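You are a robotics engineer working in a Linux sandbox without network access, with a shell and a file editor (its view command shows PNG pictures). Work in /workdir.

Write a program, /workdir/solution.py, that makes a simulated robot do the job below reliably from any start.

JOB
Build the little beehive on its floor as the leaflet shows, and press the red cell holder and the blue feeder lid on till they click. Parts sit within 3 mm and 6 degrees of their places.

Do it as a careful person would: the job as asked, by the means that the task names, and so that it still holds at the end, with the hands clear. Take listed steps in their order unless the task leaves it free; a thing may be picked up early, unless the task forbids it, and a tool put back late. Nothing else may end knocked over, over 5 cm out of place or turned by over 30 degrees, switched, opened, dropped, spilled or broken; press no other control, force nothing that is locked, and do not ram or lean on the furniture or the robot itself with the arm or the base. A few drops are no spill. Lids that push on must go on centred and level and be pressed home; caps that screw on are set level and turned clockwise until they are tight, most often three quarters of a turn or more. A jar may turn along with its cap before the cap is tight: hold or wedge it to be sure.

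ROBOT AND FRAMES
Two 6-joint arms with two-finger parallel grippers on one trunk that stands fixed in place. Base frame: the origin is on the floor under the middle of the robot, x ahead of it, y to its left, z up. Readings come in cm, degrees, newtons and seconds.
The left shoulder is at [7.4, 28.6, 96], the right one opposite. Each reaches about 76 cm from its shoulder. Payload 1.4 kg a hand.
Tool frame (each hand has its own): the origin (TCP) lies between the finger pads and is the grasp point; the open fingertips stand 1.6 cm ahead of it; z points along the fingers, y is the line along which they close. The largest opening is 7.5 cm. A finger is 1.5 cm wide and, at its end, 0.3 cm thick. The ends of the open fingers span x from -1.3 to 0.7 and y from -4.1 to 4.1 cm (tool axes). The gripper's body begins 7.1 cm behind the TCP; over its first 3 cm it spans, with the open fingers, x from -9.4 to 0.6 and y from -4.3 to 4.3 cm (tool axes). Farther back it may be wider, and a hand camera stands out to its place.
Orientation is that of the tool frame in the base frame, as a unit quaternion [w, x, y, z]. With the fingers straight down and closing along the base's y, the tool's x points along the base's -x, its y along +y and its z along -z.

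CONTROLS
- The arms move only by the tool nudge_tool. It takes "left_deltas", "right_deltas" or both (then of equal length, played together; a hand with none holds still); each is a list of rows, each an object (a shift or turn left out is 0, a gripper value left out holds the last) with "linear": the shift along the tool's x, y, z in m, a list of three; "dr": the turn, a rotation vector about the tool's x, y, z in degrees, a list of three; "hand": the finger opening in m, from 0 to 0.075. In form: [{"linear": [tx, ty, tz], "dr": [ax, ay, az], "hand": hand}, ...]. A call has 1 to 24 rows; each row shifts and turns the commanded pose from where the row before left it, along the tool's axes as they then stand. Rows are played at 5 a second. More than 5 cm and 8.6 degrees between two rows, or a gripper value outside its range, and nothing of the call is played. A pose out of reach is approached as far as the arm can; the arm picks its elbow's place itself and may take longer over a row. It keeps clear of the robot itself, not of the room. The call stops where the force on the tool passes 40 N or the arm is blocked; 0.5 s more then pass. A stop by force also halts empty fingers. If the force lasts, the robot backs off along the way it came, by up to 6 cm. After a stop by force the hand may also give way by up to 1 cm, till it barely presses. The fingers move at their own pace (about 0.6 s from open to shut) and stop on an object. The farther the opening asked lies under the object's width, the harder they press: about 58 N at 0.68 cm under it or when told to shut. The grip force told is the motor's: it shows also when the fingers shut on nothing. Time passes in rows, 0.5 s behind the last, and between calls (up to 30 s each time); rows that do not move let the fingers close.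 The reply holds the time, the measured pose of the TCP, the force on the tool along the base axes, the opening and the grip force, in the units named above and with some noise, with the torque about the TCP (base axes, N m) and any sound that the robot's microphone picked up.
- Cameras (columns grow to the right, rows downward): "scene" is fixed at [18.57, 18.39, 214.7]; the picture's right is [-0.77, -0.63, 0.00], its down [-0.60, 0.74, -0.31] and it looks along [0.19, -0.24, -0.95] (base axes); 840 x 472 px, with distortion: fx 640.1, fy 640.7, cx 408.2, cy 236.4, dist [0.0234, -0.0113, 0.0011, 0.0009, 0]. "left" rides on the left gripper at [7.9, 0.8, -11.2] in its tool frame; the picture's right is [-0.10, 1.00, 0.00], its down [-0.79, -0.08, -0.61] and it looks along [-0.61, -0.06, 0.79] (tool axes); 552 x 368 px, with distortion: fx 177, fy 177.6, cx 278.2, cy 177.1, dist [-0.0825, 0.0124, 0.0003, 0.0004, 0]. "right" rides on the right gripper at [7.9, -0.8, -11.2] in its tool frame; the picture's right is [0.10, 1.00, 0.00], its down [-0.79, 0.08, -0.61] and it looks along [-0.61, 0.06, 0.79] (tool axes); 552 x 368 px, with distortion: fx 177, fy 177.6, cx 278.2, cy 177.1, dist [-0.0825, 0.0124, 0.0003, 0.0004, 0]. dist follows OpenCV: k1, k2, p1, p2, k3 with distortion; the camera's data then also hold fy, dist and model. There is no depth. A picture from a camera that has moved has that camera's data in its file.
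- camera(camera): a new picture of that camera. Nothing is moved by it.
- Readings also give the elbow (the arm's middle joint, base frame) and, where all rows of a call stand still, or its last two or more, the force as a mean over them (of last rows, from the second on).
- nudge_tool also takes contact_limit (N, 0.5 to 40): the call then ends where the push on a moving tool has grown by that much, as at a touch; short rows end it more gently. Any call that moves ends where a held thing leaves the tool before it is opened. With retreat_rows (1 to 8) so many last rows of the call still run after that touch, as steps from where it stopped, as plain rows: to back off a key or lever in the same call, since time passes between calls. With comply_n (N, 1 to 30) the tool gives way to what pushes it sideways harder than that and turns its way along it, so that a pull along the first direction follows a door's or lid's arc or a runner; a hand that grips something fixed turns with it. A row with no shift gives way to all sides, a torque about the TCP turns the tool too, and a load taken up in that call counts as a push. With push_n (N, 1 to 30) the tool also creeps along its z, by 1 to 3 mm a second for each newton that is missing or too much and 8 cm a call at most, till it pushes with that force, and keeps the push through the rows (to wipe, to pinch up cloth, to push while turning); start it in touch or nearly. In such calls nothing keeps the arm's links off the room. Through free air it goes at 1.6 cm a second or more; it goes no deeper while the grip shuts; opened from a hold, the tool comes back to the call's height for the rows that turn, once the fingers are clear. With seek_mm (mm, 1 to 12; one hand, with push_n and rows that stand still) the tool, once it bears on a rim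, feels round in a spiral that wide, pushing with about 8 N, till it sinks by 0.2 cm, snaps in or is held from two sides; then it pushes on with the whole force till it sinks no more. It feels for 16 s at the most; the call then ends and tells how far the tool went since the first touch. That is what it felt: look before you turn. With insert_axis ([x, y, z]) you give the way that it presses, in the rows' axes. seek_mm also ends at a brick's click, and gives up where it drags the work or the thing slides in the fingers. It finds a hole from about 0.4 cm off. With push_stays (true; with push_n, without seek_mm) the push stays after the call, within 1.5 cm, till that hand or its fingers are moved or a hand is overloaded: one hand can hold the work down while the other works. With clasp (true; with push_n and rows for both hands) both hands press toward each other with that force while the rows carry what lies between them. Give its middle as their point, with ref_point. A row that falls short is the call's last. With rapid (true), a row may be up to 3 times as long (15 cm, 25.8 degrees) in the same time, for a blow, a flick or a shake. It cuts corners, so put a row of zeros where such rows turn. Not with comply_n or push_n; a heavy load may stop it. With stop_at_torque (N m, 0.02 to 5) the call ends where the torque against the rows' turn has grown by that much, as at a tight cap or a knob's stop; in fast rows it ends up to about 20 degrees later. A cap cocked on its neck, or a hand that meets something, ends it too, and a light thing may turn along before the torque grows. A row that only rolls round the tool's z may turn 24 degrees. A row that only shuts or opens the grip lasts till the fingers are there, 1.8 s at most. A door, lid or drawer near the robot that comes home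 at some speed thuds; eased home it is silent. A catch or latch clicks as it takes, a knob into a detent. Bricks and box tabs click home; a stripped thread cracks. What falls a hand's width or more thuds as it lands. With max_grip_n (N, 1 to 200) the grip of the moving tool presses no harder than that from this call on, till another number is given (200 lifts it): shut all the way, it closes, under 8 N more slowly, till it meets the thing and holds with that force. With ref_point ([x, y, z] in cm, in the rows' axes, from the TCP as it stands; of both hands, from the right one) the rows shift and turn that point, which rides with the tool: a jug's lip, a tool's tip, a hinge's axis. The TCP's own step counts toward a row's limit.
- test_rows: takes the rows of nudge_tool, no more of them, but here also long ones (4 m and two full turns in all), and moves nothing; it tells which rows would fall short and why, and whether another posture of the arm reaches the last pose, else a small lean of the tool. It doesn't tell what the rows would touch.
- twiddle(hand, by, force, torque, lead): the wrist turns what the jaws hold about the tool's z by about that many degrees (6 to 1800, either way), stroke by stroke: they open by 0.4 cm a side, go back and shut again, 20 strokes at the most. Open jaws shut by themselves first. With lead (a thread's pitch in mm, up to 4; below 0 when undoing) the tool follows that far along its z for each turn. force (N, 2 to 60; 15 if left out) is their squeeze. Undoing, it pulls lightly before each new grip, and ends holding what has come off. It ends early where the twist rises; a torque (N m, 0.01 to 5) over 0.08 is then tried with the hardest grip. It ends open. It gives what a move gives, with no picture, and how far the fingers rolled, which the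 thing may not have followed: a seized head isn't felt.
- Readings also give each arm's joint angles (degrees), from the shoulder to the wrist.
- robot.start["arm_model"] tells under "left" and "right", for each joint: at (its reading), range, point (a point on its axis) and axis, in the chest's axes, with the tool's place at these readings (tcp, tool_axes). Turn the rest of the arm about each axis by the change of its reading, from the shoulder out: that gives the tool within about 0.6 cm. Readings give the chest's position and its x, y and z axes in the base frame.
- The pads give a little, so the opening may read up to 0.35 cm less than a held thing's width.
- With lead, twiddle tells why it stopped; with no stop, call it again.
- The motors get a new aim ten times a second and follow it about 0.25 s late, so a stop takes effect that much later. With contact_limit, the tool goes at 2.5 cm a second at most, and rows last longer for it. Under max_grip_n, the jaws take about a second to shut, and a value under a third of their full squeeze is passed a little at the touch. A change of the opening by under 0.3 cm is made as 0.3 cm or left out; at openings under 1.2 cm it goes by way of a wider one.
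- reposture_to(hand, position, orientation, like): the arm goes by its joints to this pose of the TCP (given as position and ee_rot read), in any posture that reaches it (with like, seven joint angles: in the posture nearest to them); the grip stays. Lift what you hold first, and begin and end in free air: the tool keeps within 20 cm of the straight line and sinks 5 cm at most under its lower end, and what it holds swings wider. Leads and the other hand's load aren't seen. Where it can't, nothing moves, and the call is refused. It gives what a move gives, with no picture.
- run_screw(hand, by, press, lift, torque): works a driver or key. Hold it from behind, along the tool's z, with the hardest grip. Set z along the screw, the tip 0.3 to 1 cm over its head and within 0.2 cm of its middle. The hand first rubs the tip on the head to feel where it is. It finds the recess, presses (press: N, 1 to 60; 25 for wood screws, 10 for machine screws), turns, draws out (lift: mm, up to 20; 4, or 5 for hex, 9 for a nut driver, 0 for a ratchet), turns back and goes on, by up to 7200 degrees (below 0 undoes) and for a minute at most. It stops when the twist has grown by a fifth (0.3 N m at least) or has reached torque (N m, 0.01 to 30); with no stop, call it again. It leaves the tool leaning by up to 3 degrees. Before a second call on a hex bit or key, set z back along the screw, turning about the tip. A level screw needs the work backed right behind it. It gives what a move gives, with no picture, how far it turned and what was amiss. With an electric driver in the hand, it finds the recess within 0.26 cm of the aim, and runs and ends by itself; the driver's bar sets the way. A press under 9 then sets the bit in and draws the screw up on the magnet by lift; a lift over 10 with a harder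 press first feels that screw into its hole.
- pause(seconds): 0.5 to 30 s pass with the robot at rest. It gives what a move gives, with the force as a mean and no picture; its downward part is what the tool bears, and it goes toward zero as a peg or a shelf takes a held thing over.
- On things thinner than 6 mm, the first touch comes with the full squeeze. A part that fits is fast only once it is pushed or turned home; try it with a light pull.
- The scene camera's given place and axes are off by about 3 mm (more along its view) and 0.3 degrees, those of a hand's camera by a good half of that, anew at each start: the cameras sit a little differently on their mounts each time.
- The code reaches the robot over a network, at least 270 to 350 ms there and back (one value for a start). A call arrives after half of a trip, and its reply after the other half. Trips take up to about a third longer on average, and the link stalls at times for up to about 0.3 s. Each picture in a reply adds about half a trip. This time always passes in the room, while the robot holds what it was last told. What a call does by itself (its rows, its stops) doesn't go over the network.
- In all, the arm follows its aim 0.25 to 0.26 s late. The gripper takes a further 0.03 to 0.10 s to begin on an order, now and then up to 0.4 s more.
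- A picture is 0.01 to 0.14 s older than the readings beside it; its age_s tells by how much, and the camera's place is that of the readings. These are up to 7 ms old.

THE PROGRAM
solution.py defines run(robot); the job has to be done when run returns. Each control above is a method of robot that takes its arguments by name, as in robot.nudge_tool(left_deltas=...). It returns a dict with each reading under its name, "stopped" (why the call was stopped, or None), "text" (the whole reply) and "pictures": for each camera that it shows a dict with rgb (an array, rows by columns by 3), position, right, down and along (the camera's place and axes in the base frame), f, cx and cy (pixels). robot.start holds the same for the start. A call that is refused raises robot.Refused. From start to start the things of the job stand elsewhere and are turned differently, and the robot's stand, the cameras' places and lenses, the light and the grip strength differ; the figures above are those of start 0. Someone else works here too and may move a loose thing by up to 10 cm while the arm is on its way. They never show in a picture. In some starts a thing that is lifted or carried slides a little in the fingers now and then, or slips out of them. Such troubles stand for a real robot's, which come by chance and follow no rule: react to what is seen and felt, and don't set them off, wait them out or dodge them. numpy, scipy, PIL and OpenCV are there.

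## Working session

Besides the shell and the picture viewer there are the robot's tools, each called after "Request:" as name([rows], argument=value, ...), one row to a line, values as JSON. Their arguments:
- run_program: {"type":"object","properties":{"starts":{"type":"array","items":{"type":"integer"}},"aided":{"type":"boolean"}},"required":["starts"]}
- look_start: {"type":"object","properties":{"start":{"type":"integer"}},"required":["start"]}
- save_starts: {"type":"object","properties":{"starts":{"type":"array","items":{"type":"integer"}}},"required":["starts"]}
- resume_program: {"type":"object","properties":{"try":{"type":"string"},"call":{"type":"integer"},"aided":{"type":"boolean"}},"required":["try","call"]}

Start 0 reads:
t: 0.0
left_position: [26.38, 6.22, 96.27]
left_ee_rot: [0.0, 0.006, 1.0, -0.006]
left_contact_force: [0.0, 0.0, 0.8]
left_wrist_torque: [-0.06, 0.04, -0.03]
left_opening: 7.51
left_grasp_force: 0.0
left_joint angles: [43.6, 15.3, 0.0, 91.2, 73.1, 89.5, 42.9]
left_elbow: [12.52, 23.82, 121.5]
right_position: [21.19, -50.85, 96.01]
right_ee_rot: [0.003, 0.005, 1.0, -0.004]
right_contact_force: [0.5, -0.7, -0.5]
right_wrist_torque: [0.01, -0.04, 0.01]
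right_opening: 7.51
right_grasp_force: 0.1
right_joint angles: [-46.7, 2.8, 0.0, 106.2, 70.5, 90.1, -46.1]
right_elbow: [8.21, -32.41, 122.39]
chest position: [-0.01, 0.0, 95.98]
chest axes: [[1.0, -0.0004, 0.0], [0.0004, 1.0, 0.0], [0.0, 0.0, 1.0]]
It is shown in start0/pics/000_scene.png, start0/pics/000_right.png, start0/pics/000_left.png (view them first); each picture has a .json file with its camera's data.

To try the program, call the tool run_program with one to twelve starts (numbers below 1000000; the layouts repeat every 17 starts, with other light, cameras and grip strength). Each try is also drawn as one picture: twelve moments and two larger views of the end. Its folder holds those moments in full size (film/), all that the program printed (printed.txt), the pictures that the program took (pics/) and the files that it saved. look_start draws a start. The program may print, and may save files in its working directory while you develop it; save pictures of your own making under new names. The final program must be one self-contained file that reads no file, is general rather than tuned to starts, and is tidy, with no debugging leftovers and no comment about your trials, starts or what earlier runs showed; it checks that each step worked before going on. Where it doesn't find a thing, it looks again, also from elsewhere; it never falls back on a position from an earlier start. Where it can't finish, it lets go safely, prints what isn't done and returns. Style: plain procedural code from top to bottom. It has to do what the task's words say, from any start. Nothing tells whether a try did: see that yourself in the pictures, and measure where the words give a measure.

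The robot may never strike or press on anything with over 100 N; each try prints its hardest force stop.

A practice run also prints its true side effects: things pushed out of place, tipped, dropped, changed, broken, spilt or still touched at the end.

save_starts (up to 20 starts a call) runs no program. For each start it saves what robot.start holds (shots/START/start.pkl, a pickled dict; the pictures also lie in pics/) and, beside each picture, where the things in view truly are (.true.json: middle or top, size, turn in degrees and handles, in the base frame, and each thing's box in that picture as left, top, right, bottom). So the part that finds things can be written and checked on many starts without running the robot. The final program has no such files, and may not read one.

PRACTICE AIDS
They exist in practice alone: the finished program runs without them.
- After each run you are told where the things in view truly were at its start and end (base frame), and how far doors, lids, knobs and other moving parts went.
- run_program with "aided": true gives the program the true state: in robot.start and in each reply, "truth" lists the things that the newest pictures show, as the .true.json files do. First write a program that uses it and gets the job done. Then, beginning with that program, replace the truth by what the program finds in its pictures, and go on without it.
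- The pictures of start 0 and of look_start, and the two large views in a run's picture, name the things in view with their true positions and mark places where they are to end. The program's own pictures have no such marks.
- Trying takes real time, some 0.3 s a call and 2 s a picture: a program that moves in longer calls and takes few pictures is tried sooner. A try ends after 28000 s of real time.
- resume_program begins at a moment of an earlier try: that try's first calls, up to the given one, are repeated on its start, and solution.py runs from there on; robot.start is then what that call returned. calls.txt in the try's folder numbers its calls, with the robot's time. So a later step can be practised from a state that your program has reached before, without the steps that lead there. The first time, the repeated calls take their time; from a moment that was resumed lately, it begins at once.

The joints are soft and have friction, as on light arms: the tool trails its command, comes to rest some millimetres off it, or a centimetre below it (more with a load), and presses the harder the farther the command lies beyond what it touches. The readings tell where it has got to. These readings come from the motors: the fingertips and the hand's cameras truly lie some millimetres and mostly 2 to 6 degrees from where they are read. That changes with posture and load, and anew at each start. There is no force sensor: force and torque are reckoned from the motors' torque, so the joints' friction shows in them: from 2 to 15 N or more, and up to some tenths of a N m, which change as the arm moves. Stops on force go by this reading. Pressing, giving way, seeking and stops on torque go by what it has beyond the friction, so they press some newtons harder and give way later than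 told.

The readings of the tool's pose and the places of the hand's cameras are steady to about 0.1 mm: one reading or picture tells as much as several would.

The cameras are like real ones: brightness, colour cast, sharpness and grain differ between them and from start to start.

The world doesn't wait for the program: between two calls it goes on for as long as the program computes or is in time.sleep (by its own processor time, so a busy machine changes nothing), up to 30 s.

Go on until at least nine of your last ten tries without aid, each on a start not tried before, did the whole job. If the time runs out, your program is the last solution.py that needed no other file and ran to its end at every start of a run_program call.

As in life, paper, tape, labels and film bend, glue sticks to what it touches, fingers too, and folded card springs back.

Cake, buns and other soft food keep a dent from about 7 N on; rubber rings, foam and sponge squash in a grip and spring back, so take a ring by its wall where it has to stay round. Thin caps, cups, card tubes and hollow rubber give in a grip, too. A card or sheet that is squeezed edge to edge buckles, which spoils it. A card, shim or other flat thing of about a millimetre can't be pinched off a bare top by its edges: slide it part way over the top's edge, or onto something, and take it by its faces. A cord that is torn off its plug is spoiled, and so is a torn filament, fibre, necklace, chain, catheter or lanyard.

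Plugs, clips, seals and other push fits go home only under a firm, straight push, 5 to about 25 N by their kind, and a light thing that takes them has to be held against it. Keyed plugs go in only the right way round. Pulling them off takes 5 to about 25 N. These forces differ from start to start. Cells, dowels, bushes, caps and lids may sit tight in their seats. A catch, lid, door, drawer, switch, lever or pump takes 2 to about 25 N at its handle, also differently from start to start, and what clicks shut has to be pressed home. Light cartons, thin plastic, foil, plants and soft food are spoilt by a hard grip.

```bash
cd /workdir; ls -laR . | head -50; cat start0/pics/*.json; nproc; free -g; python3 -c "import cv2, scipy, numpy, sys; print(cv2.__version__, scipy.__version__, numpy.__version__, sys.version)"
```

```text
.:
total 16
drwxr-xr-x  4 agent agent 4096 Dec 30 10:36 .
drwxr-xr-x 22 root  root  4096 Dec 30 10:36 ..
drwxr-xr-x  2 agent agent 4096 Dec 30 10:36 pics
drwxr-xr-x  3 agent agent 4096 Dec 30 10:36 start0

./pics:
total 8
drwxr-xr-x 2 agent agent 4096 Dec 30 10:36 .
drwxr-xr-x 4 agent agent 4096 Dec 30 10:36 ..

./start0:
total 12
drwxr-xr-x 3 agent agent 4096 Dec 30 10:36 .
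drwxr-xr-x 4 agent agent 4096 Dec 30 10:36 ..
drwxr-xr-x 2 agent agent 4096 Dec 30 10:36 pics

./start0/pics:
total 1200
drwxr-xr-x 2 agent agent   4096 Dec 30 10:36 .
drwxr-xr-x 3 agent agent   4096 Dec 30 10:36 ..
-rw-r--r-- 1 agent agent    275 Jan  1  1970 000_left.json
-rw-r--r-- 1 agent agent 298915 Jan  1  1970 000_left.png
-rw-r--r-- 1 agent agent    276 Jan  1  1970 000_right.json
-rw-r--r-- 1 agent agent 321418 Jan  1  1970 000_right.png
-rw-r--r-- 1 agent agent    274 Jan  1  1970 000_scene.json
-rw-r--r-- 1 agent agent 582729 Jan  1  1970 000_scene.png
{"position": [18.56, 7.27, 107.48], "right": [0.1095, 0.9939, -0.0115], "down": [0.7856, -0.0794, 0.6137], "along": [0.6091, -0.0761, -0.7895], "f": 177.0, "cx": 278.2, "cy": 177.1, "fy": 177.6, "dist": [-0.0825, 0.0124, 0.0003, 0.0004, 0], "model": "radial", "age_s": 0.018}{"position": [13.19, -51.41, 107.17], "right": [-0.0866, 0.9962, -0.0083], "down": [0.7842, 0.0733, 0.6162], "along": [0.6145, 0.0468, -0.7876], "f": 177.0, "cx": 278.2, "cy": 177.1, "fy": 177.6, "dist": [-0.0825, 0.0124, 0.0003, 0.0004, 0], "model": "radial", "age_s": 0.047}{"position": [18.57, 18.39, 214.7], "right": [-0.7742, -0.6329, 0.0], "down": [-0.6022, 0.7367, -0.3075], "along": [0.1946, -0.2381, -0.9515], "f": 640.1, "cx": 408.2, "cy": 236.4, "fy": 640.7, "dist": [0.0234, -0.0113, 0.0011, 0.0009, 0], "model": "radial", "age_s": 0.041}2
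               total        used        free      shared  buff/cache   available
Mem:               3           0           3           0           0           3
Swap:              0           0           0
4.12.0 1.16.1 2.3.5 3.13.15 (main, Aug  5 2026, 12:25:43) [GCC 15.3.0]
```

View /workdir/start0/pics/000_scene.png

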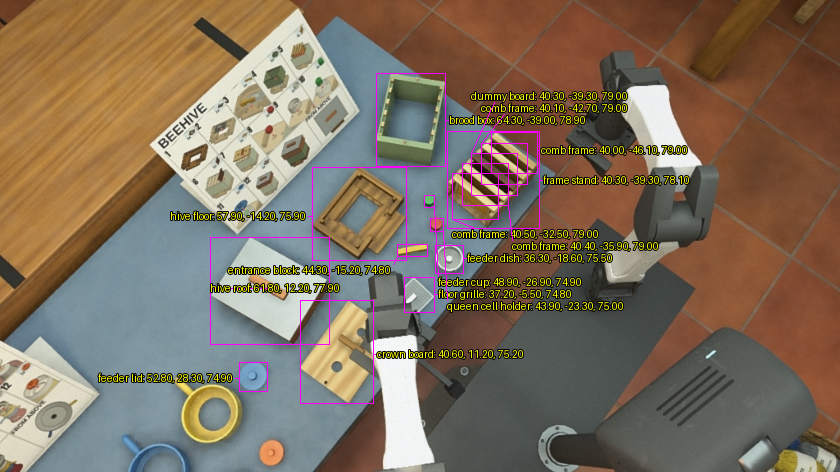

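View /workdir/start0/pics/000_right.png

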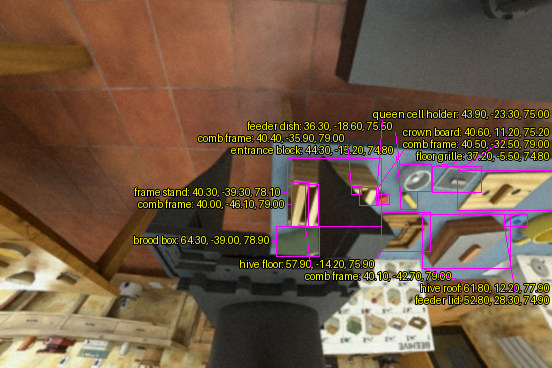

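View /workdir/start0/pics/000_left.png

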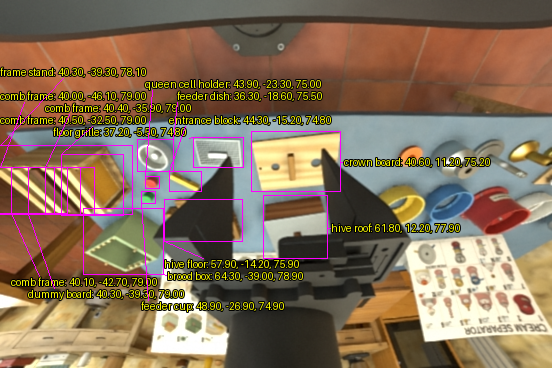

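Request:
save_starts(starts=[0,1,2,3,4,5,6,7,8,9,10,11,12,13,14,15,16])

```text
shots/0: start.pkl, pics/000_scene.true.json, pics/000_right.true.json, pics/000_left.true.json
shots/1: start.pkl, pics/000_scene.true.json, pics/000_right.true.json, pics/000_left.true.json
shots/2: start.pkl, pics/000_scene.true.json, pics/000_right.true.json, pics/000_left.true.json
shots/3: start.pkl, pics/000_scene.true.json, pics/000_right.true.json, pics/000_left.true.json
shots/4: start.pkl, pics/000_scene.true.json, pics/000_right.true.json, pics/000_left.true.json
shots/5: start.pkl, pics/000_scene.true.json, pics/000_right.true.json, pics/000_left.true.json
shots/6: start.pkl, pics/000_scene.true.json, pics/000_right.true.json, pics/000_left.true.json
shots/7: start.pkl, pics/000_scene.true.json, pics/000_right.true.json, pics/000_left.true.json
shots/8: start.pkl, pics/000_scene.true.json, pics/000_right.true.json, pics/000_left.true.json
shots/9: start.pkl, pics/000_scene.true.json, pics/000_right.true.json, pics/000_left.true.json
shots/10: start.pkl, pics/000_scene.true.json, pics/000_right.true.json, pics/000_left.true.json
shots/11: start.pkl, pics/000_scene.true.json, pics/000_right.true.json, pics/000_left.true.json
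shots/12: start.pkl, pics/000_scene.true.json, pics/000_right.true.json, pics/000_left.true.json
shots/13: start.pkl, pics/000_scene.true.json, pics/000_right.true.json, pics/000_left.true.json
shots/14: start.pkl, pics/000_scene.true.json, pics/000_right.true.json, pics/000_left.true.json
shots/15: start.pkl, pics/000_scene.true.json, pics/000_right.true.json, pics/000_left.true.json
shots/16: start.pkl, pics/000_scene.true.json, pics/000_right.true.json, pics/000_left.true.json
```

```bash
cd /workdir; ls -R . | head -60
```

```text
.:
pics
shots
start0

./pics:

./shots:
0
1
10
11
12
13
14
15
16
2
3
4
5
6
7
8
9

./shots/0:
pics
start.pkl

./shots/0/pics:
000_left.json
000_left.png
000_left.true.json
000_right.json
000_right.png
000_right.true.json
000_scene.json
000_scene.png
000_scene.true.json

./shots/1:
pics
start.pkl

./shots/1/pics:
000_left.json
000_left.png
000_left.true.json
000_right.json
000_right.png
000_right.true.json
000_scene.json
000_scene.png
000_scene.true.json

./shots/10:
pics
start.pkl
```

```bash
cd /workdir; cat shots/0/pics/000_scene.true.json; echo; python3 -c "
import pickle
s=pickle.load(open('shots/0/start.pkl','rb'))
for k,v in s.items():
    if k=='pictures':
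        for c,p in v.items(): print(c,{a:(b if a!='rgb' else b.shape) for a,b in p.items()})
    else: print(k,':',v)
"
```

```text
{"time_s": 0.0, "things": [{"name": "hive floor", "centre": [57.9, -14.2, 75.9], "size": [17.8, 16.0, 3.9], "yaw": -86.0, "tilt": 0, "foot_top_z": [74.0, 77.9], "box": [312, 167, 406, 260]}, {"name": "floor grille", "centre": [37.2, -5.5, 74.8], "size": [9.6, 6.6, 1.6], "yaw": -95.0, "tilt": 0, "foot_top_z": [74.0, 75.6], "box": [404, 277, 434, 312]}, {"name": "entrance block", "centre": [44.3, -15.2, 74.8], "size": [6.8, 1.2, 1.6], "yaw": 51.0, "tilt": 0, "foot_top_z": [74.0, 75.5], "box": [397, 244, 427, 256]}, {"name": "brood box", "centre": [64.3, -39.0, 78.9], "size": [17.8, 13.0, 9.8], "yaw": 119.0, "tilt": 0, "foot_top_z": [74.0, 83.7], "box": [376, 73, 445, 166]}, {"name": "comb frame", "centre": [40.5, -32.5, 79.0], "size": [1.6, 12.0, 7.6], "yaw": -92.0, "tilt": 0, "foot_top_z": [75.2, 82.8], "box": [452, 173, 498, 219]}, {"name": "comb frame", "centre": [40.4, -35.9, 79.0], "size": [1.6, 12.0, 7.6], "yaw": -92.0, "tilt": 0, "foot_top_z": [75.2, 82.8], "box": [462, 163, 508, 205]}, {"name": "comb frame", "centre": [40.1, -42.7, 79.0], "size": [1.6, 12.0, 7.6], "yaw": -92.0, "tilt": 0, "foot_top_z": [75.2, 82.8], "box": [481, 143, 527, 184]}, {"name": "comb frame", "centre": [40.0, -46.1, 79.0], "size": [1.6, 12.0, 7.6], "yaw": -92.0, "tilt": 0, "foot_top_z": [75.2, 82.8], "box": [491, 132, 537, 173]}, {"name": "dummy board", "centre": [40.3, -39.3, 79.0], "size": [1.6, 12.0, 7.6], "yaw": -92.0, "tilt": 0, "foot_top_z": [75.2, 82.8], "box": [471, 153, 517, 195]}, {"name": "crown board", "centre": [40.6, 11.2, 75.2], "size": [17.8, 13.0, 2.4], "yaw": -85.0, "tilt": 0, "foot_top_z": [74.0, 76.4], "box": [300, 300, 373, 403]}, {"name":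 "feeder dish", "centre": [36.3, -18.6, 75.5], "size": [6.0, 6.0, 3.0], "yaw": -104.0, "tilt": 0, "foot_top_z": [74.0, 77.0], "box": [435, 245, 463, 273]}, {"name": "feeder cup", "centre": [48.9, -26.9, 74.9], "size": [2.5, 2.5, 1.9], "yaw": -166.0, "tilt": 0, "foot_top_z": [74.0, 75.9], "box": [424, 195, 434, 207]}, {"name": "hive roof", "centre": [61.8, 12.2, 77.9], "size": [20.0, 15.2, 7.8], "yaw": -170.0, "tilt": 0, "foot_top_z": [74.0, 81.8], "box": [210, 237, 329, 344]}, {"name": "queen cell holder", "centre": [43.9, -23.3, 75.0], "size": [2.8, 2.8, 2.0], "yaw": -117.0, "tilt": 0, "foot_top_z": [74.0, 76.0], "box": [430, 218, 443, 231]}, {"name": "feeder lid", "centre": [52.8, 28.3, 74.9], "size": [6.0, 6.0, 1.8], "yaw": -175.0, "tilt": 0, "foot_top_z": [74.0, 75.8], "box": [239, 362, 267, 391]}, {"name": "frame stand", "centre": [40.3, -39.3, 78.1], "size": [17.0, 12.6, 8.2], "yaw": -92.0, "tilt": 0, "foot_top_z": [74.0, 82.2], "box": [447, 131, 539, 228]}]}
stopped : None
text : t: 0.0
left_position: [26.38, 6.22, 96.27]
left_ee_rot: [0.0, 0.006, 1.0, -0.006]
left_contact_force: [0.0, 0.0, 0.8]
left_wrist_torque: [-0.06, 0.04, -0.03]
left_opening: 7.51
left_grasp_force: 0.0
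left_joint angles: [43.6, 15.3, 0.0, 91.2, 73.1, 89.5, 42.9]
left_elbow: [12.52, 23.82, 121.5]
right_position: [21.19, -50.85, 96.01]
right_ee_rot: [0.003, 0.005, 1.0, -0.004]
right_contact_force: [0.5, -0.7, -0.5]
right_wrist_torque: [0.01, -0.04, 0.01]
right_opening: 7.51
right_grasp_force: 0.1
right_joint angles: [-46.7, 2.8, 0.0, 106.2, 70.5, 90.1, -46.1]
right_elbow: [8.21, -32.41, 122.39]
chest position: [-0.01, 0.0, 95.98]
chest axes: [[1.0, -0.0004, 0.0], [0.0004, 1.0, 0.0], [0.0, 0.0, 1.0]]
t : 0.0
left_position : [26.38, 6.22, 96.27]
left_ee_rot : [0.0, 0.006, 1.0, -0.006]
left_contact_force : [0.0, 0.0, 0.8]
left_wrist_torque : [-0.06, 0.04, -0.03]
left_opening : 7.51
left_grasp_force : 0.0
left_joint angles : [43.6, 15.3, 0.0, 91.2, 73.1, 89.5, 42.9]
left_elbow : [12.52, 23.82, 121.5]
right_position : [21.19, -50.85, 96.01]
right_ee_rot : [0.003, 0.005, 1.0, -0.004]
right_contact_force : [0.5, -0.7, -0.5]
right_wrist_torque : [0.01, -0.04, 0.01]
right_opening : 7.51
right_grasp_force : 0.1
right_joint angles : [-46.7, 2.8, 0.0, 106.2, 70.5, 90.1, -46.1]
right_elbow : [8.21, -32.41, 122.39]
chest position : [-0.01, 0.0, 95.98]
chest axes : [[1.0, -0.0004, 0.0], [0.0004, 1.0, 0.0], [0.0, 0.0, 1.0]]
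scene {'position': array([ 18.57,  18.39, 214.7 ]), 'right': array([-0.7742, -0.6329,  0.    ]), 'down': array([-0.6022,  0.7367, -0.3075]), 'along': array([ 0.1946, -0.2381, -0.9515]), 'f': 640.1, 'cx': 408.2, 'cy': 236.4, 'fy': 640.7, 'dist': array([ 0.0234, -0.0113,  0.0011,  0.0009,  0.    ]), 'model': 'radial', 'age_s': 0.041, 'rgb': (472, 840, 3)}
right {'position': array([ 13.19, -51.41, 107.17]), 'right': array([-0.0866,  0.9962, -0.0083]), 'down': array([0.7842, 0.0733, 0.6162]), 'along': array([ 0.6145,  0.0468, -0.7876]), 'f': 177.0, 'cx': 278.2, 'cy': 177.1, 'fy': 177.6, 'dist': array([-0.0825,  0.0124,  0.0003,  0.0004,  0.    ]), 'model': 'radial', 'age_s': 0.047, 'rgb': (368, 552, 3)}
left {'position': array([ 18.56,   7.27, 107.48]), 'right': array([ 0.1095,  0.9939, -0.0115]), 'down': array([ 0.7856, -0.0794,  0.6137]), 'along': array([ 0.6091, -0.0761, -0.7895]), 'f': 177.0, 'cx': 278.2, 'cy': 177.1, 'fy': 177.6, 'dist': array([-0.0825,  0.0124,  0.0003,  0.0004,  0.    ]), 'model': 'radial', 'age_s': 0.018, 'rgb': (368, 552, 3)}
arm_model : {'left': {'at': [43.58, 15.27, 0.0, 91.16, 73.06, 89.48, 42.92], 'range': [[-148.0, 173.0], [-88.0, 118.0], [0.0, 0.0], [2.0, 175.0], [-88.0, 88.0], [2.0, 178.0], [-118.0, 118.0]], 'point': [[6.0, 30.0, -4.09], [7.45, 28.62, 0.0], [7.45, 28.62, 0.0], [12.48, 23.83, 25.47], [30.73, 6.46, 24.3], [33.65, 3.69, 16.93], [30.79, 6.37, 13.37]], 'axis': [[0.0, 0.0, -1.0], [0.6894, 0.7244, 0.0], [0.0, 0.0, 0.0], [0.6894, 0.7244, 0.0], [0.6894, 0.7244, 0.0], [0.7244, -0.6894, 0.0091], [-0.0003, 0.0129, 0.9999]], 'slides': [False, False, False, False, False, False, False], 'tcp': [26.39, 6.25, 0.27], 'tool_axes': [[-0.9999, 0.0115, -0.0004], [0.0116, 0.9999, -0.0129], [0.0003, -0.0129, -0.9999]]}, 'right': {'at': [-46.75, 2.8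, 0.0, 106.17, 70.45, 90.13, -46.15], 'range': [[-148.0, 173.0], [-88.0, 118.0], [0.0, 0.0], [2.0, 175.0], [-88.0, 88.0], [2.0, 178.0], [-118.0, 118.0]], 'point': [[6.0, -30.0, -4.09], [7.37, -31.46, 0.0], [7.37, -31.46, 0.0], [8.26, -32.4, 26.37], [25.47, -50.69, 24.08], [28.22, -53.62, 16.72], [25.54, -50.78, 13.15]], 'axis': [[0.0, 0.0, 1.0], [0.7284, 0.6852, 0.0], [0.0, 0.0, 0.0], [0.7284, 0.6852, 0.0], [0.7284, 0.6852, 0.0], [-0.6852, 0.7283, -0.01], [0.0053, -0.0088, -0.9999]], 'slides': [False, False, False, False, False, False, False], 'tcp': [21.21, -50.85, 0.03], 'tool_axes': [[-0.9999, 0.0105, -0.0053], [0.0106, 0.9999, -0.0088], [0.0053, -0.0088, -0.9999]]}}
```

Request:
look_start(start=0)

```text
t: 0.0
left_position: [26.38, 6.22, 96.27]
left_ee_rot: [0.0, 0.006, 1.0, -0.006]
left_contact_force: [0.0, 0.0, 0.8]
left_wrist_torque: [-0.06, 0.04, -0.03]
left_opening: 7.51
left_grasp_force: 0.0
left_joint angles: [43.6, 15.3, 0.0, 91.2, 73.1, 89.5, 42.9]
left_elbow: [12.52, 23.82, 121.5]
right_position: [21.19, -50.85, 96.01]
right_ee_rot: [0.003, 0.005, 1.0, -0.004]
right_contact_force: [0.5, -0.7, -0.5]
right_wrist_torque: [0.01, -0.04, 0.01]
right_opening: 7.51
right_grasp_force: 0.1
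right_joint angles: [-46.7, 2.8, 0.0, 106.2, 70.5, 90.1, -46.1]
right_elbow: [8.21, -32.41, 122.39]
chest position: [-0.01, 0.0, 95.98]
chest axes: [[1.0, -0.0004, 0.0], [0.0004, 1.0, 0.0], [0.0, 0.0, 1.0]]
pictures: runs/002_start0/pics/000_scene.png, runs/002_start0/pics/000_right.png, runs/002_start0/pics/000_left.png
```

```bash
cd /workdir; mkdir -p v; python3 -c "
from PIL import Image
im=Image.open('shots/0/pics/000_scene.png')
im.crop((140,0,380,240)).resize((1200,1200),Image.LANCZOS).save('v/a.png')
im.crop((200,60,560,420)).resize((1260,1260),Image.LANCZOS).save('v/b.png')
W=Image.new('RGB',(840*2,472*3))
for i in range(6): W.paste(Image.open(f'shots/{i+1}/pics/000_scene.png'),((i%2)*840,(i//2)*472))
W.save('v/c.png')
"; ls -R runs
```

```text
runs:
002_start0

runs/002_start0:
pics

runs/002_start0/pics:
000_left.json
000_left.png
000_right.json
000_right.png
000_scene.json
000_scene.png
```

View /workdir/v/a.png

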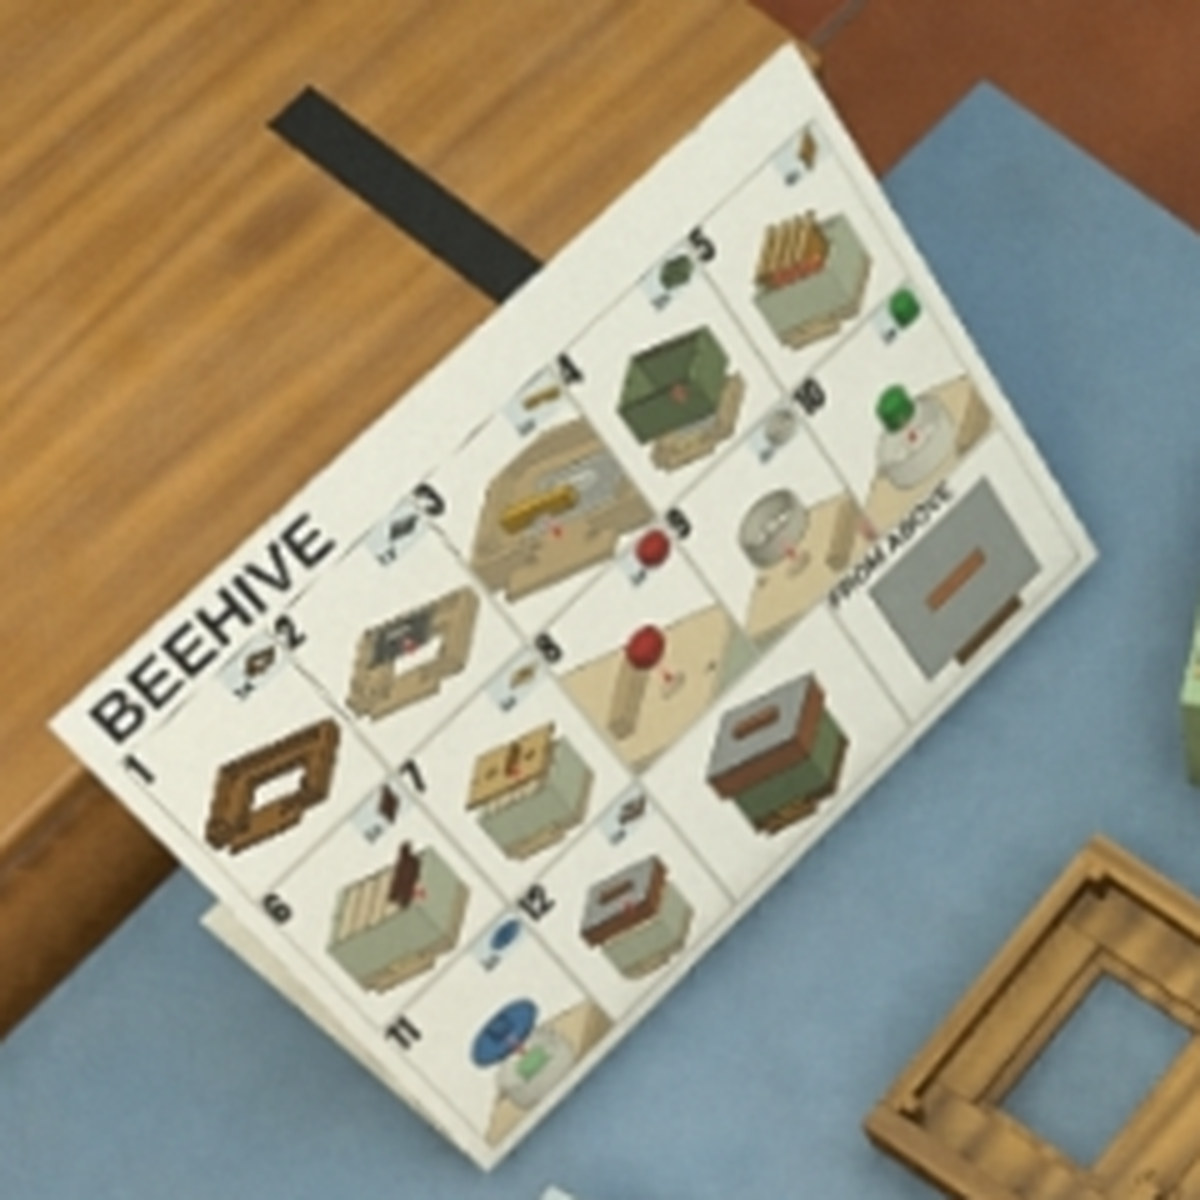

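View /workdir/v/b.png

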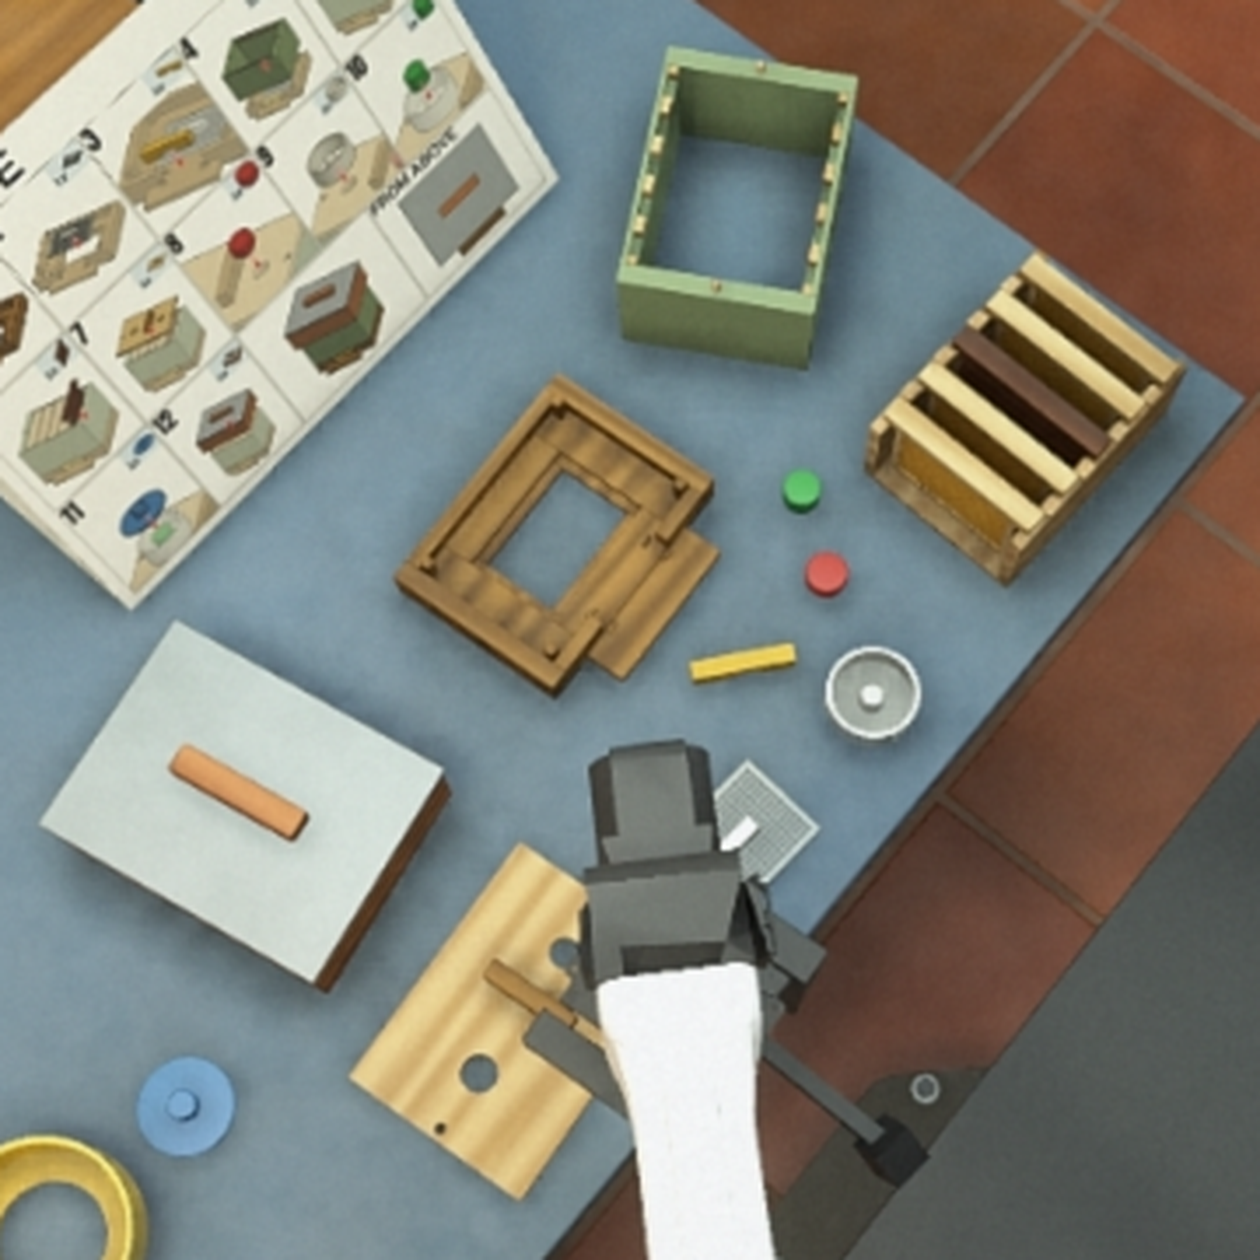

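View /workdir/v/c.png

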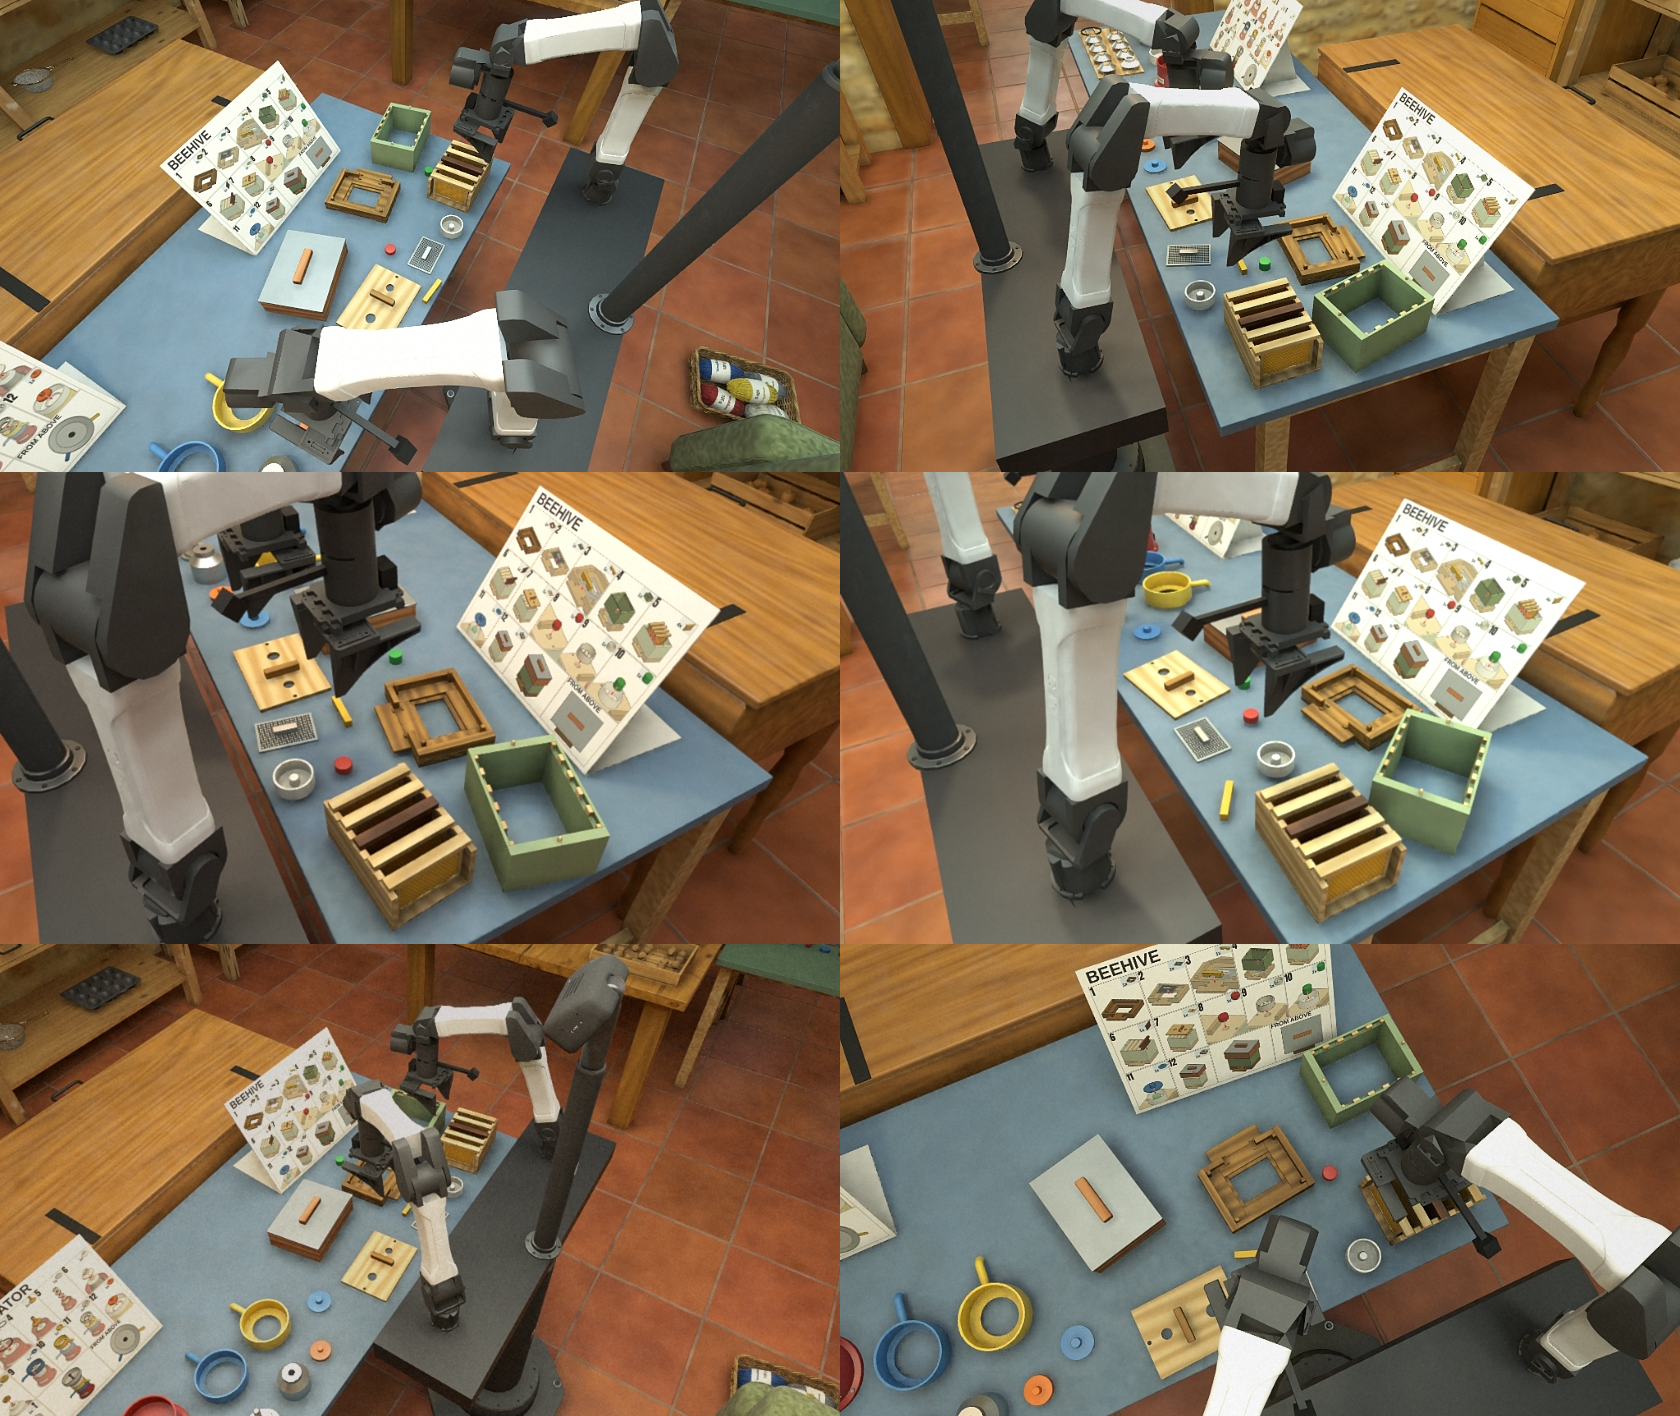

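```bash
cd /workdir; cat > tab.py <<'E'
import json,pickle,collections
T=collections.defaultdict(dict)
for s in range(17):
    for c in ('scene','left','right'):
        th=json.load(open(f'shots/{s}/pics/000_{c}.true.json'))['things']
        for t in th:
            if t['name']=='comb frame': continue
            T[t['name']][s]=t
for n,d in T.items():
    print(n, set(tuple(t['size']) for t in d.values()), set(tuple(t['foot_top_z']) for t in d.values()))
    print('   ',' '.join(f"{s}:({t['centre'][0]:.0f},{t['centre'][1]:.0f},{t['yaw']:.0f})" for s,t in sorted(d.items())))
for s in range(17):
    st=pickle.load(open(f'shots/{s}/start.pkl','rb'))
    p=st['pictures']
    print(s,p['scene']['position'],p['scene']['f'],p['scene']['rgb'].shape,p['left']['f'],p['left']['rgb'].shape,st['left_position'],st['right_position'],st['chest position'])
E
python3 tab.py
python3 -c "
from PIL import Image
W=Image.new('RGB',(840*2,472*5))
for i in range(10): W.paste(Image.open(f'shots/{i+7}/pics/000_scene.png'),((i%2)*840,(i//2)*472))
W.save('v/c.png')
"
```

```text
hive floor {(17.8, 16.0, 3.9)} {(74.0, 77.9)}
    0:(58,-14,-86) 1:(62,-10,12) 2:(60,-8,87) 3:(49,-7,-100) 4:(60,-13,-85) 5:(47,-6,-85) 6:(54,-2,96) 7:(53,-13,-171) 8:(67,-6,-109) 9:(48,-6,-80) 10:(53,-4,-16) 11:(63,-16,-86) 12:(58,-8,-90) 13:(47,-12,96) 14:(53,-9,-180) 15:(63,-12,-178) 16:(62,-9,11)
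floor grille {(9.6, 6.6, 1.6)} {(74.0, 75.6)}
    0:(37,-6,-95) 1:(38,-1,-87) 2:(32,1,-18) 3:(27,2,169) 4:(32,-6,-90) 5:(27,-0,-93) 6:(31,1,-94) 7:(32,-8,-83) 8:(42,0,-83) 9:(34,-1,-87) 10:(33,-4,97) 11:(43,-12,-86) 12:(35,0,-88) 13:(26,0,99) 14:(26,0,-84) 15:(43,-2,-81) 16:(37,1,-89)
entrance block {(6.8, 1.2, 1.6)} {(74.0, 75.5)}
    0:(44,-15,51) 1:(32,8,83) 2:(42,-6,-93) 3:(37,2,-94) 4:(29,-20,-127) 5:(34,-1,-89) 6:(40,4,-111) 7:(40,-7,-90) 8:(52,2,36) 9:(64,-10,-94) 10:(39,-3,-93) 11:(51,-15,-73) 12:(44,3,-21) 13:(45,7,-106) 14:(39,1,152) 15:(52,1,-2) 16:(46,-4,-116)
brood box {(17.8, 13.0, 9.8)} {(74.0, 83.7)}
    0:(64,-39,119) 1:(62,-32,-79) 2:(58,-32,-167) 3:(50,-32,74) 4:(56,-35,32) 5:(50,-28,9) 6:(62,-29,-88) 7:(62,-36,94) 8:(70,-29,-97) 9:(56,-28,2) 10:(56,-30,-92) 11:(71,-41,-90) 12:(61,-31,-89) 13:(54,-38,90) 14:(52,-31,28) 15:(62,-33,-87) 16:(65,-31,-83)
dummy board {(1.6, 12.0, 7.6)} {(75.2, 82.8)}
    0:(40,-39,-92) 1:(40,-26,-88) 2:(39,-29,-90) 3:(32,-27,-85) 4:(36,-35,-93) 5:(31,-30,-83) 6:(37,-28,-89) 7:(46,-35,-83) 8:(44,-28,-88) 9:(39,-30,-88) 10:(34,-30,-86) 11:(48,-39,-85) 12:(43,-29,-80) 13:(35,-36,-95) 14:(31,-29,-86) 15:(44,-33,-88) 16:(43,-30,-84)
crown board {(17.8, 13.0, 2.4)} {(74.0, 76.4)}
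    0:(41,11,-85) 1:(41,17,-90) 2:(36,20,-85) 3:(32,18,-92) 4:(36,12,-80) 5:(30,20,-85) 6:(34,18,92) 7:(34,11,-87) 8:(48,19,-84) 9:(36,15,6) 10:(36,17,-94) 11:(44,9,-85) 12:(41,16,-89) 13:(30,17,-101) 14:(31,20,-92) 15:(46,17,-86) 16:(40,18,83)
feeder dish {(6.0, 6.0, 3.0)} {(74.0, 77.0)}
    0:(36,-19,-104) 1:(35,-11,-98) 2:(31,-13,-96) 3:(24,-9,-137) 4:(40,-18,-107) 5:(27,-13,97) 6:(31,-14,-111) 7:(28,-24,-126) 8:(43,-14,-84) 9:(30,-15,-111) 10:(29,-16,-88) 11:(39,-24,-133) 12:(37,-10,-65) 13:(29,-18,129) 14:(23,-14,148) 15:(42,-20,-102) 16:(38,-14,-69)
feeder cup {(2.5, 2.5, 1.9)} {(74.0, 75.9)}
    0:(49,-27,-166) 1:(50,-26,16) 2:(46,-8,-90) 3:(52,10,-137) 4:(47,4,171) 5:(61,-5,-37) 6:(50,-33,85) 7:(36,-20,94) 8:(56,-34,5) 9:(49,-38,155) 10:(43,-18,152) 11:(38,-34,14) 12:(44,-2,-74) 13:(46,-25,-103) 14:(59,4,-111) 15:(50,-19,-81) 16:(32,-33,71)
hive roof {(20.0, 15.2, 7.8)} {(74.0, 81.8)}
    0:(62,12,-170) 1:(60,20,-72) 2:(60,28,107) 3:(50,25,-1) 4:(58,16,-174) 5:(53,18,-81) 6:(59,25,13) 7:(56,11,93) 8:(67,24,-96) 9:(55,21,-89) 10:(56,22,-87) 11:(63,8,-96) 12:(61,14,-12) 13:(60,23,-176) 14:(52,22,-131) 15:(67,15,-102) 16:(60,11,180)
queen cell holder {(2.8, 2.8, 2.0)} {(74.0, 76.0)}
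    0:(44,-23,-117) 1:(46,3,-39) 2:(48,-0,-24) 3:(32,-10,164) 4:(42,-6,86) 5:(34,-14,-72) 6:(47,-16,-96) 7:(39,-14,-99) 8:(52,-10,-113) 9:(28,-31,-65) 10:(45,-30,93) 11:(49,-22,-96) 12:(45,-10,-110) 13:(60,-20,-121) 14:(34,-13,15) 15:(50,-10,-115) 16:(48,-16,-180)
feeder lid {(6.0, 6.0, 1.8)} {(74.0, 75.8)}
    0:(53,28,-175) 1:(43,32,154) 2:(34,37,70) 3:(32,35,58) 4:(38,32,-70) 5:(37,36,89) 6:(39,38,-12) 7:(35,32,-124) 8:(44,39,-107) 9:(38,37,120) 10:(32,34,56) 11:(46,25,88) 12:(43,38,74) 13:(54,8,-128) 14:(33,36,-10) 15:(44,32,134) 16:(45,36,-97)
frame stand {(17.0, 12.6, 8.2)} {(74.0, 82.2)}
    0:(40,-39,-92) 1:(40,-26,-88) 2:(39,-29,-90) 3:(32,-27,-85) 5:(31,-30,-83) 6:(37,-28,-89) 7:(46,-35,-83) 9:(39,-30,-88) 10:(34,-30,-86) 11:(48,-39,-85) 13:(35,-36,-95) 15:(44,-33,-88) 16:(43,-30,-84)
bowl hood {(7.2, 7.2, 6.8)} {(74.0, 80.8)}
    4:(34,52,-90) 8:(44,56,-90)
float {(5.0, 5.0, 2.3)} {(74.0, 76.3)}
    12:(39,47,-90) 14:(29,47,-90)
0 [ 18.57  18.39 214.7 ] 640.1 (472, 840, 3) 177.0 (368, 552, 3) [26.38, 6.22, 96.27] [21.19, -50.85, 96.01] [-0.01, 0.0, 95.98]
1 [ 15.88  48.91 164.28] 405.4 (472, 840, 3) 177.0 (368, 552, 3) [28.32, 43.3, 96.15] [31.74, -22.97, 96.13] [-0.01, -0.0, 95.99]
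2 [   7.79 -100.76  166.9 ] 640.4 (472, 840, 3) 177.0 (368, 552, 3) [32.28, 8.87, 96.12] [32.7, -21.97, 96.16] [0.01, 0.02, 96.01]
3 [ 11.95 -67.7  146.45] 599.4 (472, 840, 3) 177.0 (368, 552, 3) [26.06, 7.59, 98.26] [28.7, -16.8, 101.85] [0.01, 0.01, 95.99]
4 [  2.69 -71.17 140.29] 558.5 (472, 840, 3) 177.0 (368, 552, 3) [29.12, 41.11, 95.89] [32.65, -22.04, 96.03] [-0.01, -0.01, 95.99]
5 [-25.1   95.4  212.76] 640.4 (472, 840, 3) 177.0 (368, 552, 3) [31.56, 10.96, 98.8] [37.05, -21.66, 95.98] [-0.01, 0.0, 95.99]
6 [ 29.17   8.97 182.59] 589.9 (472, 840, 3) 177.0 (368, 552, 3) [26.56, 7.16, 100.35] [33.47, -20.75, 96.14] [0.01, -0.01, 96.0]
7 [  1.05  12.56 212.39] 640.4 (472, 840, 3) 177.0 (368, 552, 3) [26.81, 5.45, 96.25] [21.26, -50.74, 96.01] [0.0, -0.0, 96.01]
8 [ 34.37 -55.89 171.99] 577.8 (472, 840, 3) 177.0 (368, 552, 3) [27.5, 44.48, 99.44] [24.98, -48.18, 95.88] [-0.02, 0.0, 96.0]
9 [ 31.3  -63.01 156.6 ] 593.1 (472, 840, 3) 177.0 (368, 552, 3) [31.96, 8.75, 96.11] [35.0, -17.9, 96.0] [0.02, 0.01, 96.0]
10 [   3.71 -105.17  218.5 ] 640.4 (472, 840, 3) 177.0 (368, 552, 3) [31.65, 9.91, 96.21] [29.61, -15.13, 99.73] [0.0, 0.0, 95.99]
11 [ 12.04 -55.   166.48] 640.4 (472, 840, 3) 177.0 (368, 552, 3) [27.23, 0.89, 96.23] [21.17, -51.5, 99.54] [-0.0, 0.0, 95.98]
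12 [  17.07 -103.98  154.07] 640.4 (472, 840, 3) 177.0 (368, 552, 3) [28.14, 42.89, 95.71] [33.67, -20.49, 98.55] [0.01, 0.0, 95.99]
13 [ -37.27 -173.29  220.16] 640.4 (472, 840, 3) 177.0 (368, 552, 3) [27.09, 3.34, 96.31] [36.59, -28.48, 96.08] [-0.01, 0.01, 96.01]
14 [  8.04 -71.04 140.41] 634.6 (472, 840, 3) 177.0 (368, 552, 3) [28.16, 42.88, 95.77] [32.98, -21.62, 99.01] [0.02, -0.01, 96.01]
15 [ 43.19  74.46 147.8 ] 497.4 (472, 840, 3) 177.0 (368, 552, 3) [28.63, 42.06, 99.3] [34.11, -19.74, 96.13] [0.02, 0.0, 96.0]
16 [ 13.28 -86.7  175.9 ] 640.4 (472, 840, 3) 177.0 (368, 552, 3) [32.11, 8.08, 96.27] [32.56, -22.26, 96.09] [-0.01, -0.01, 96.01]
```

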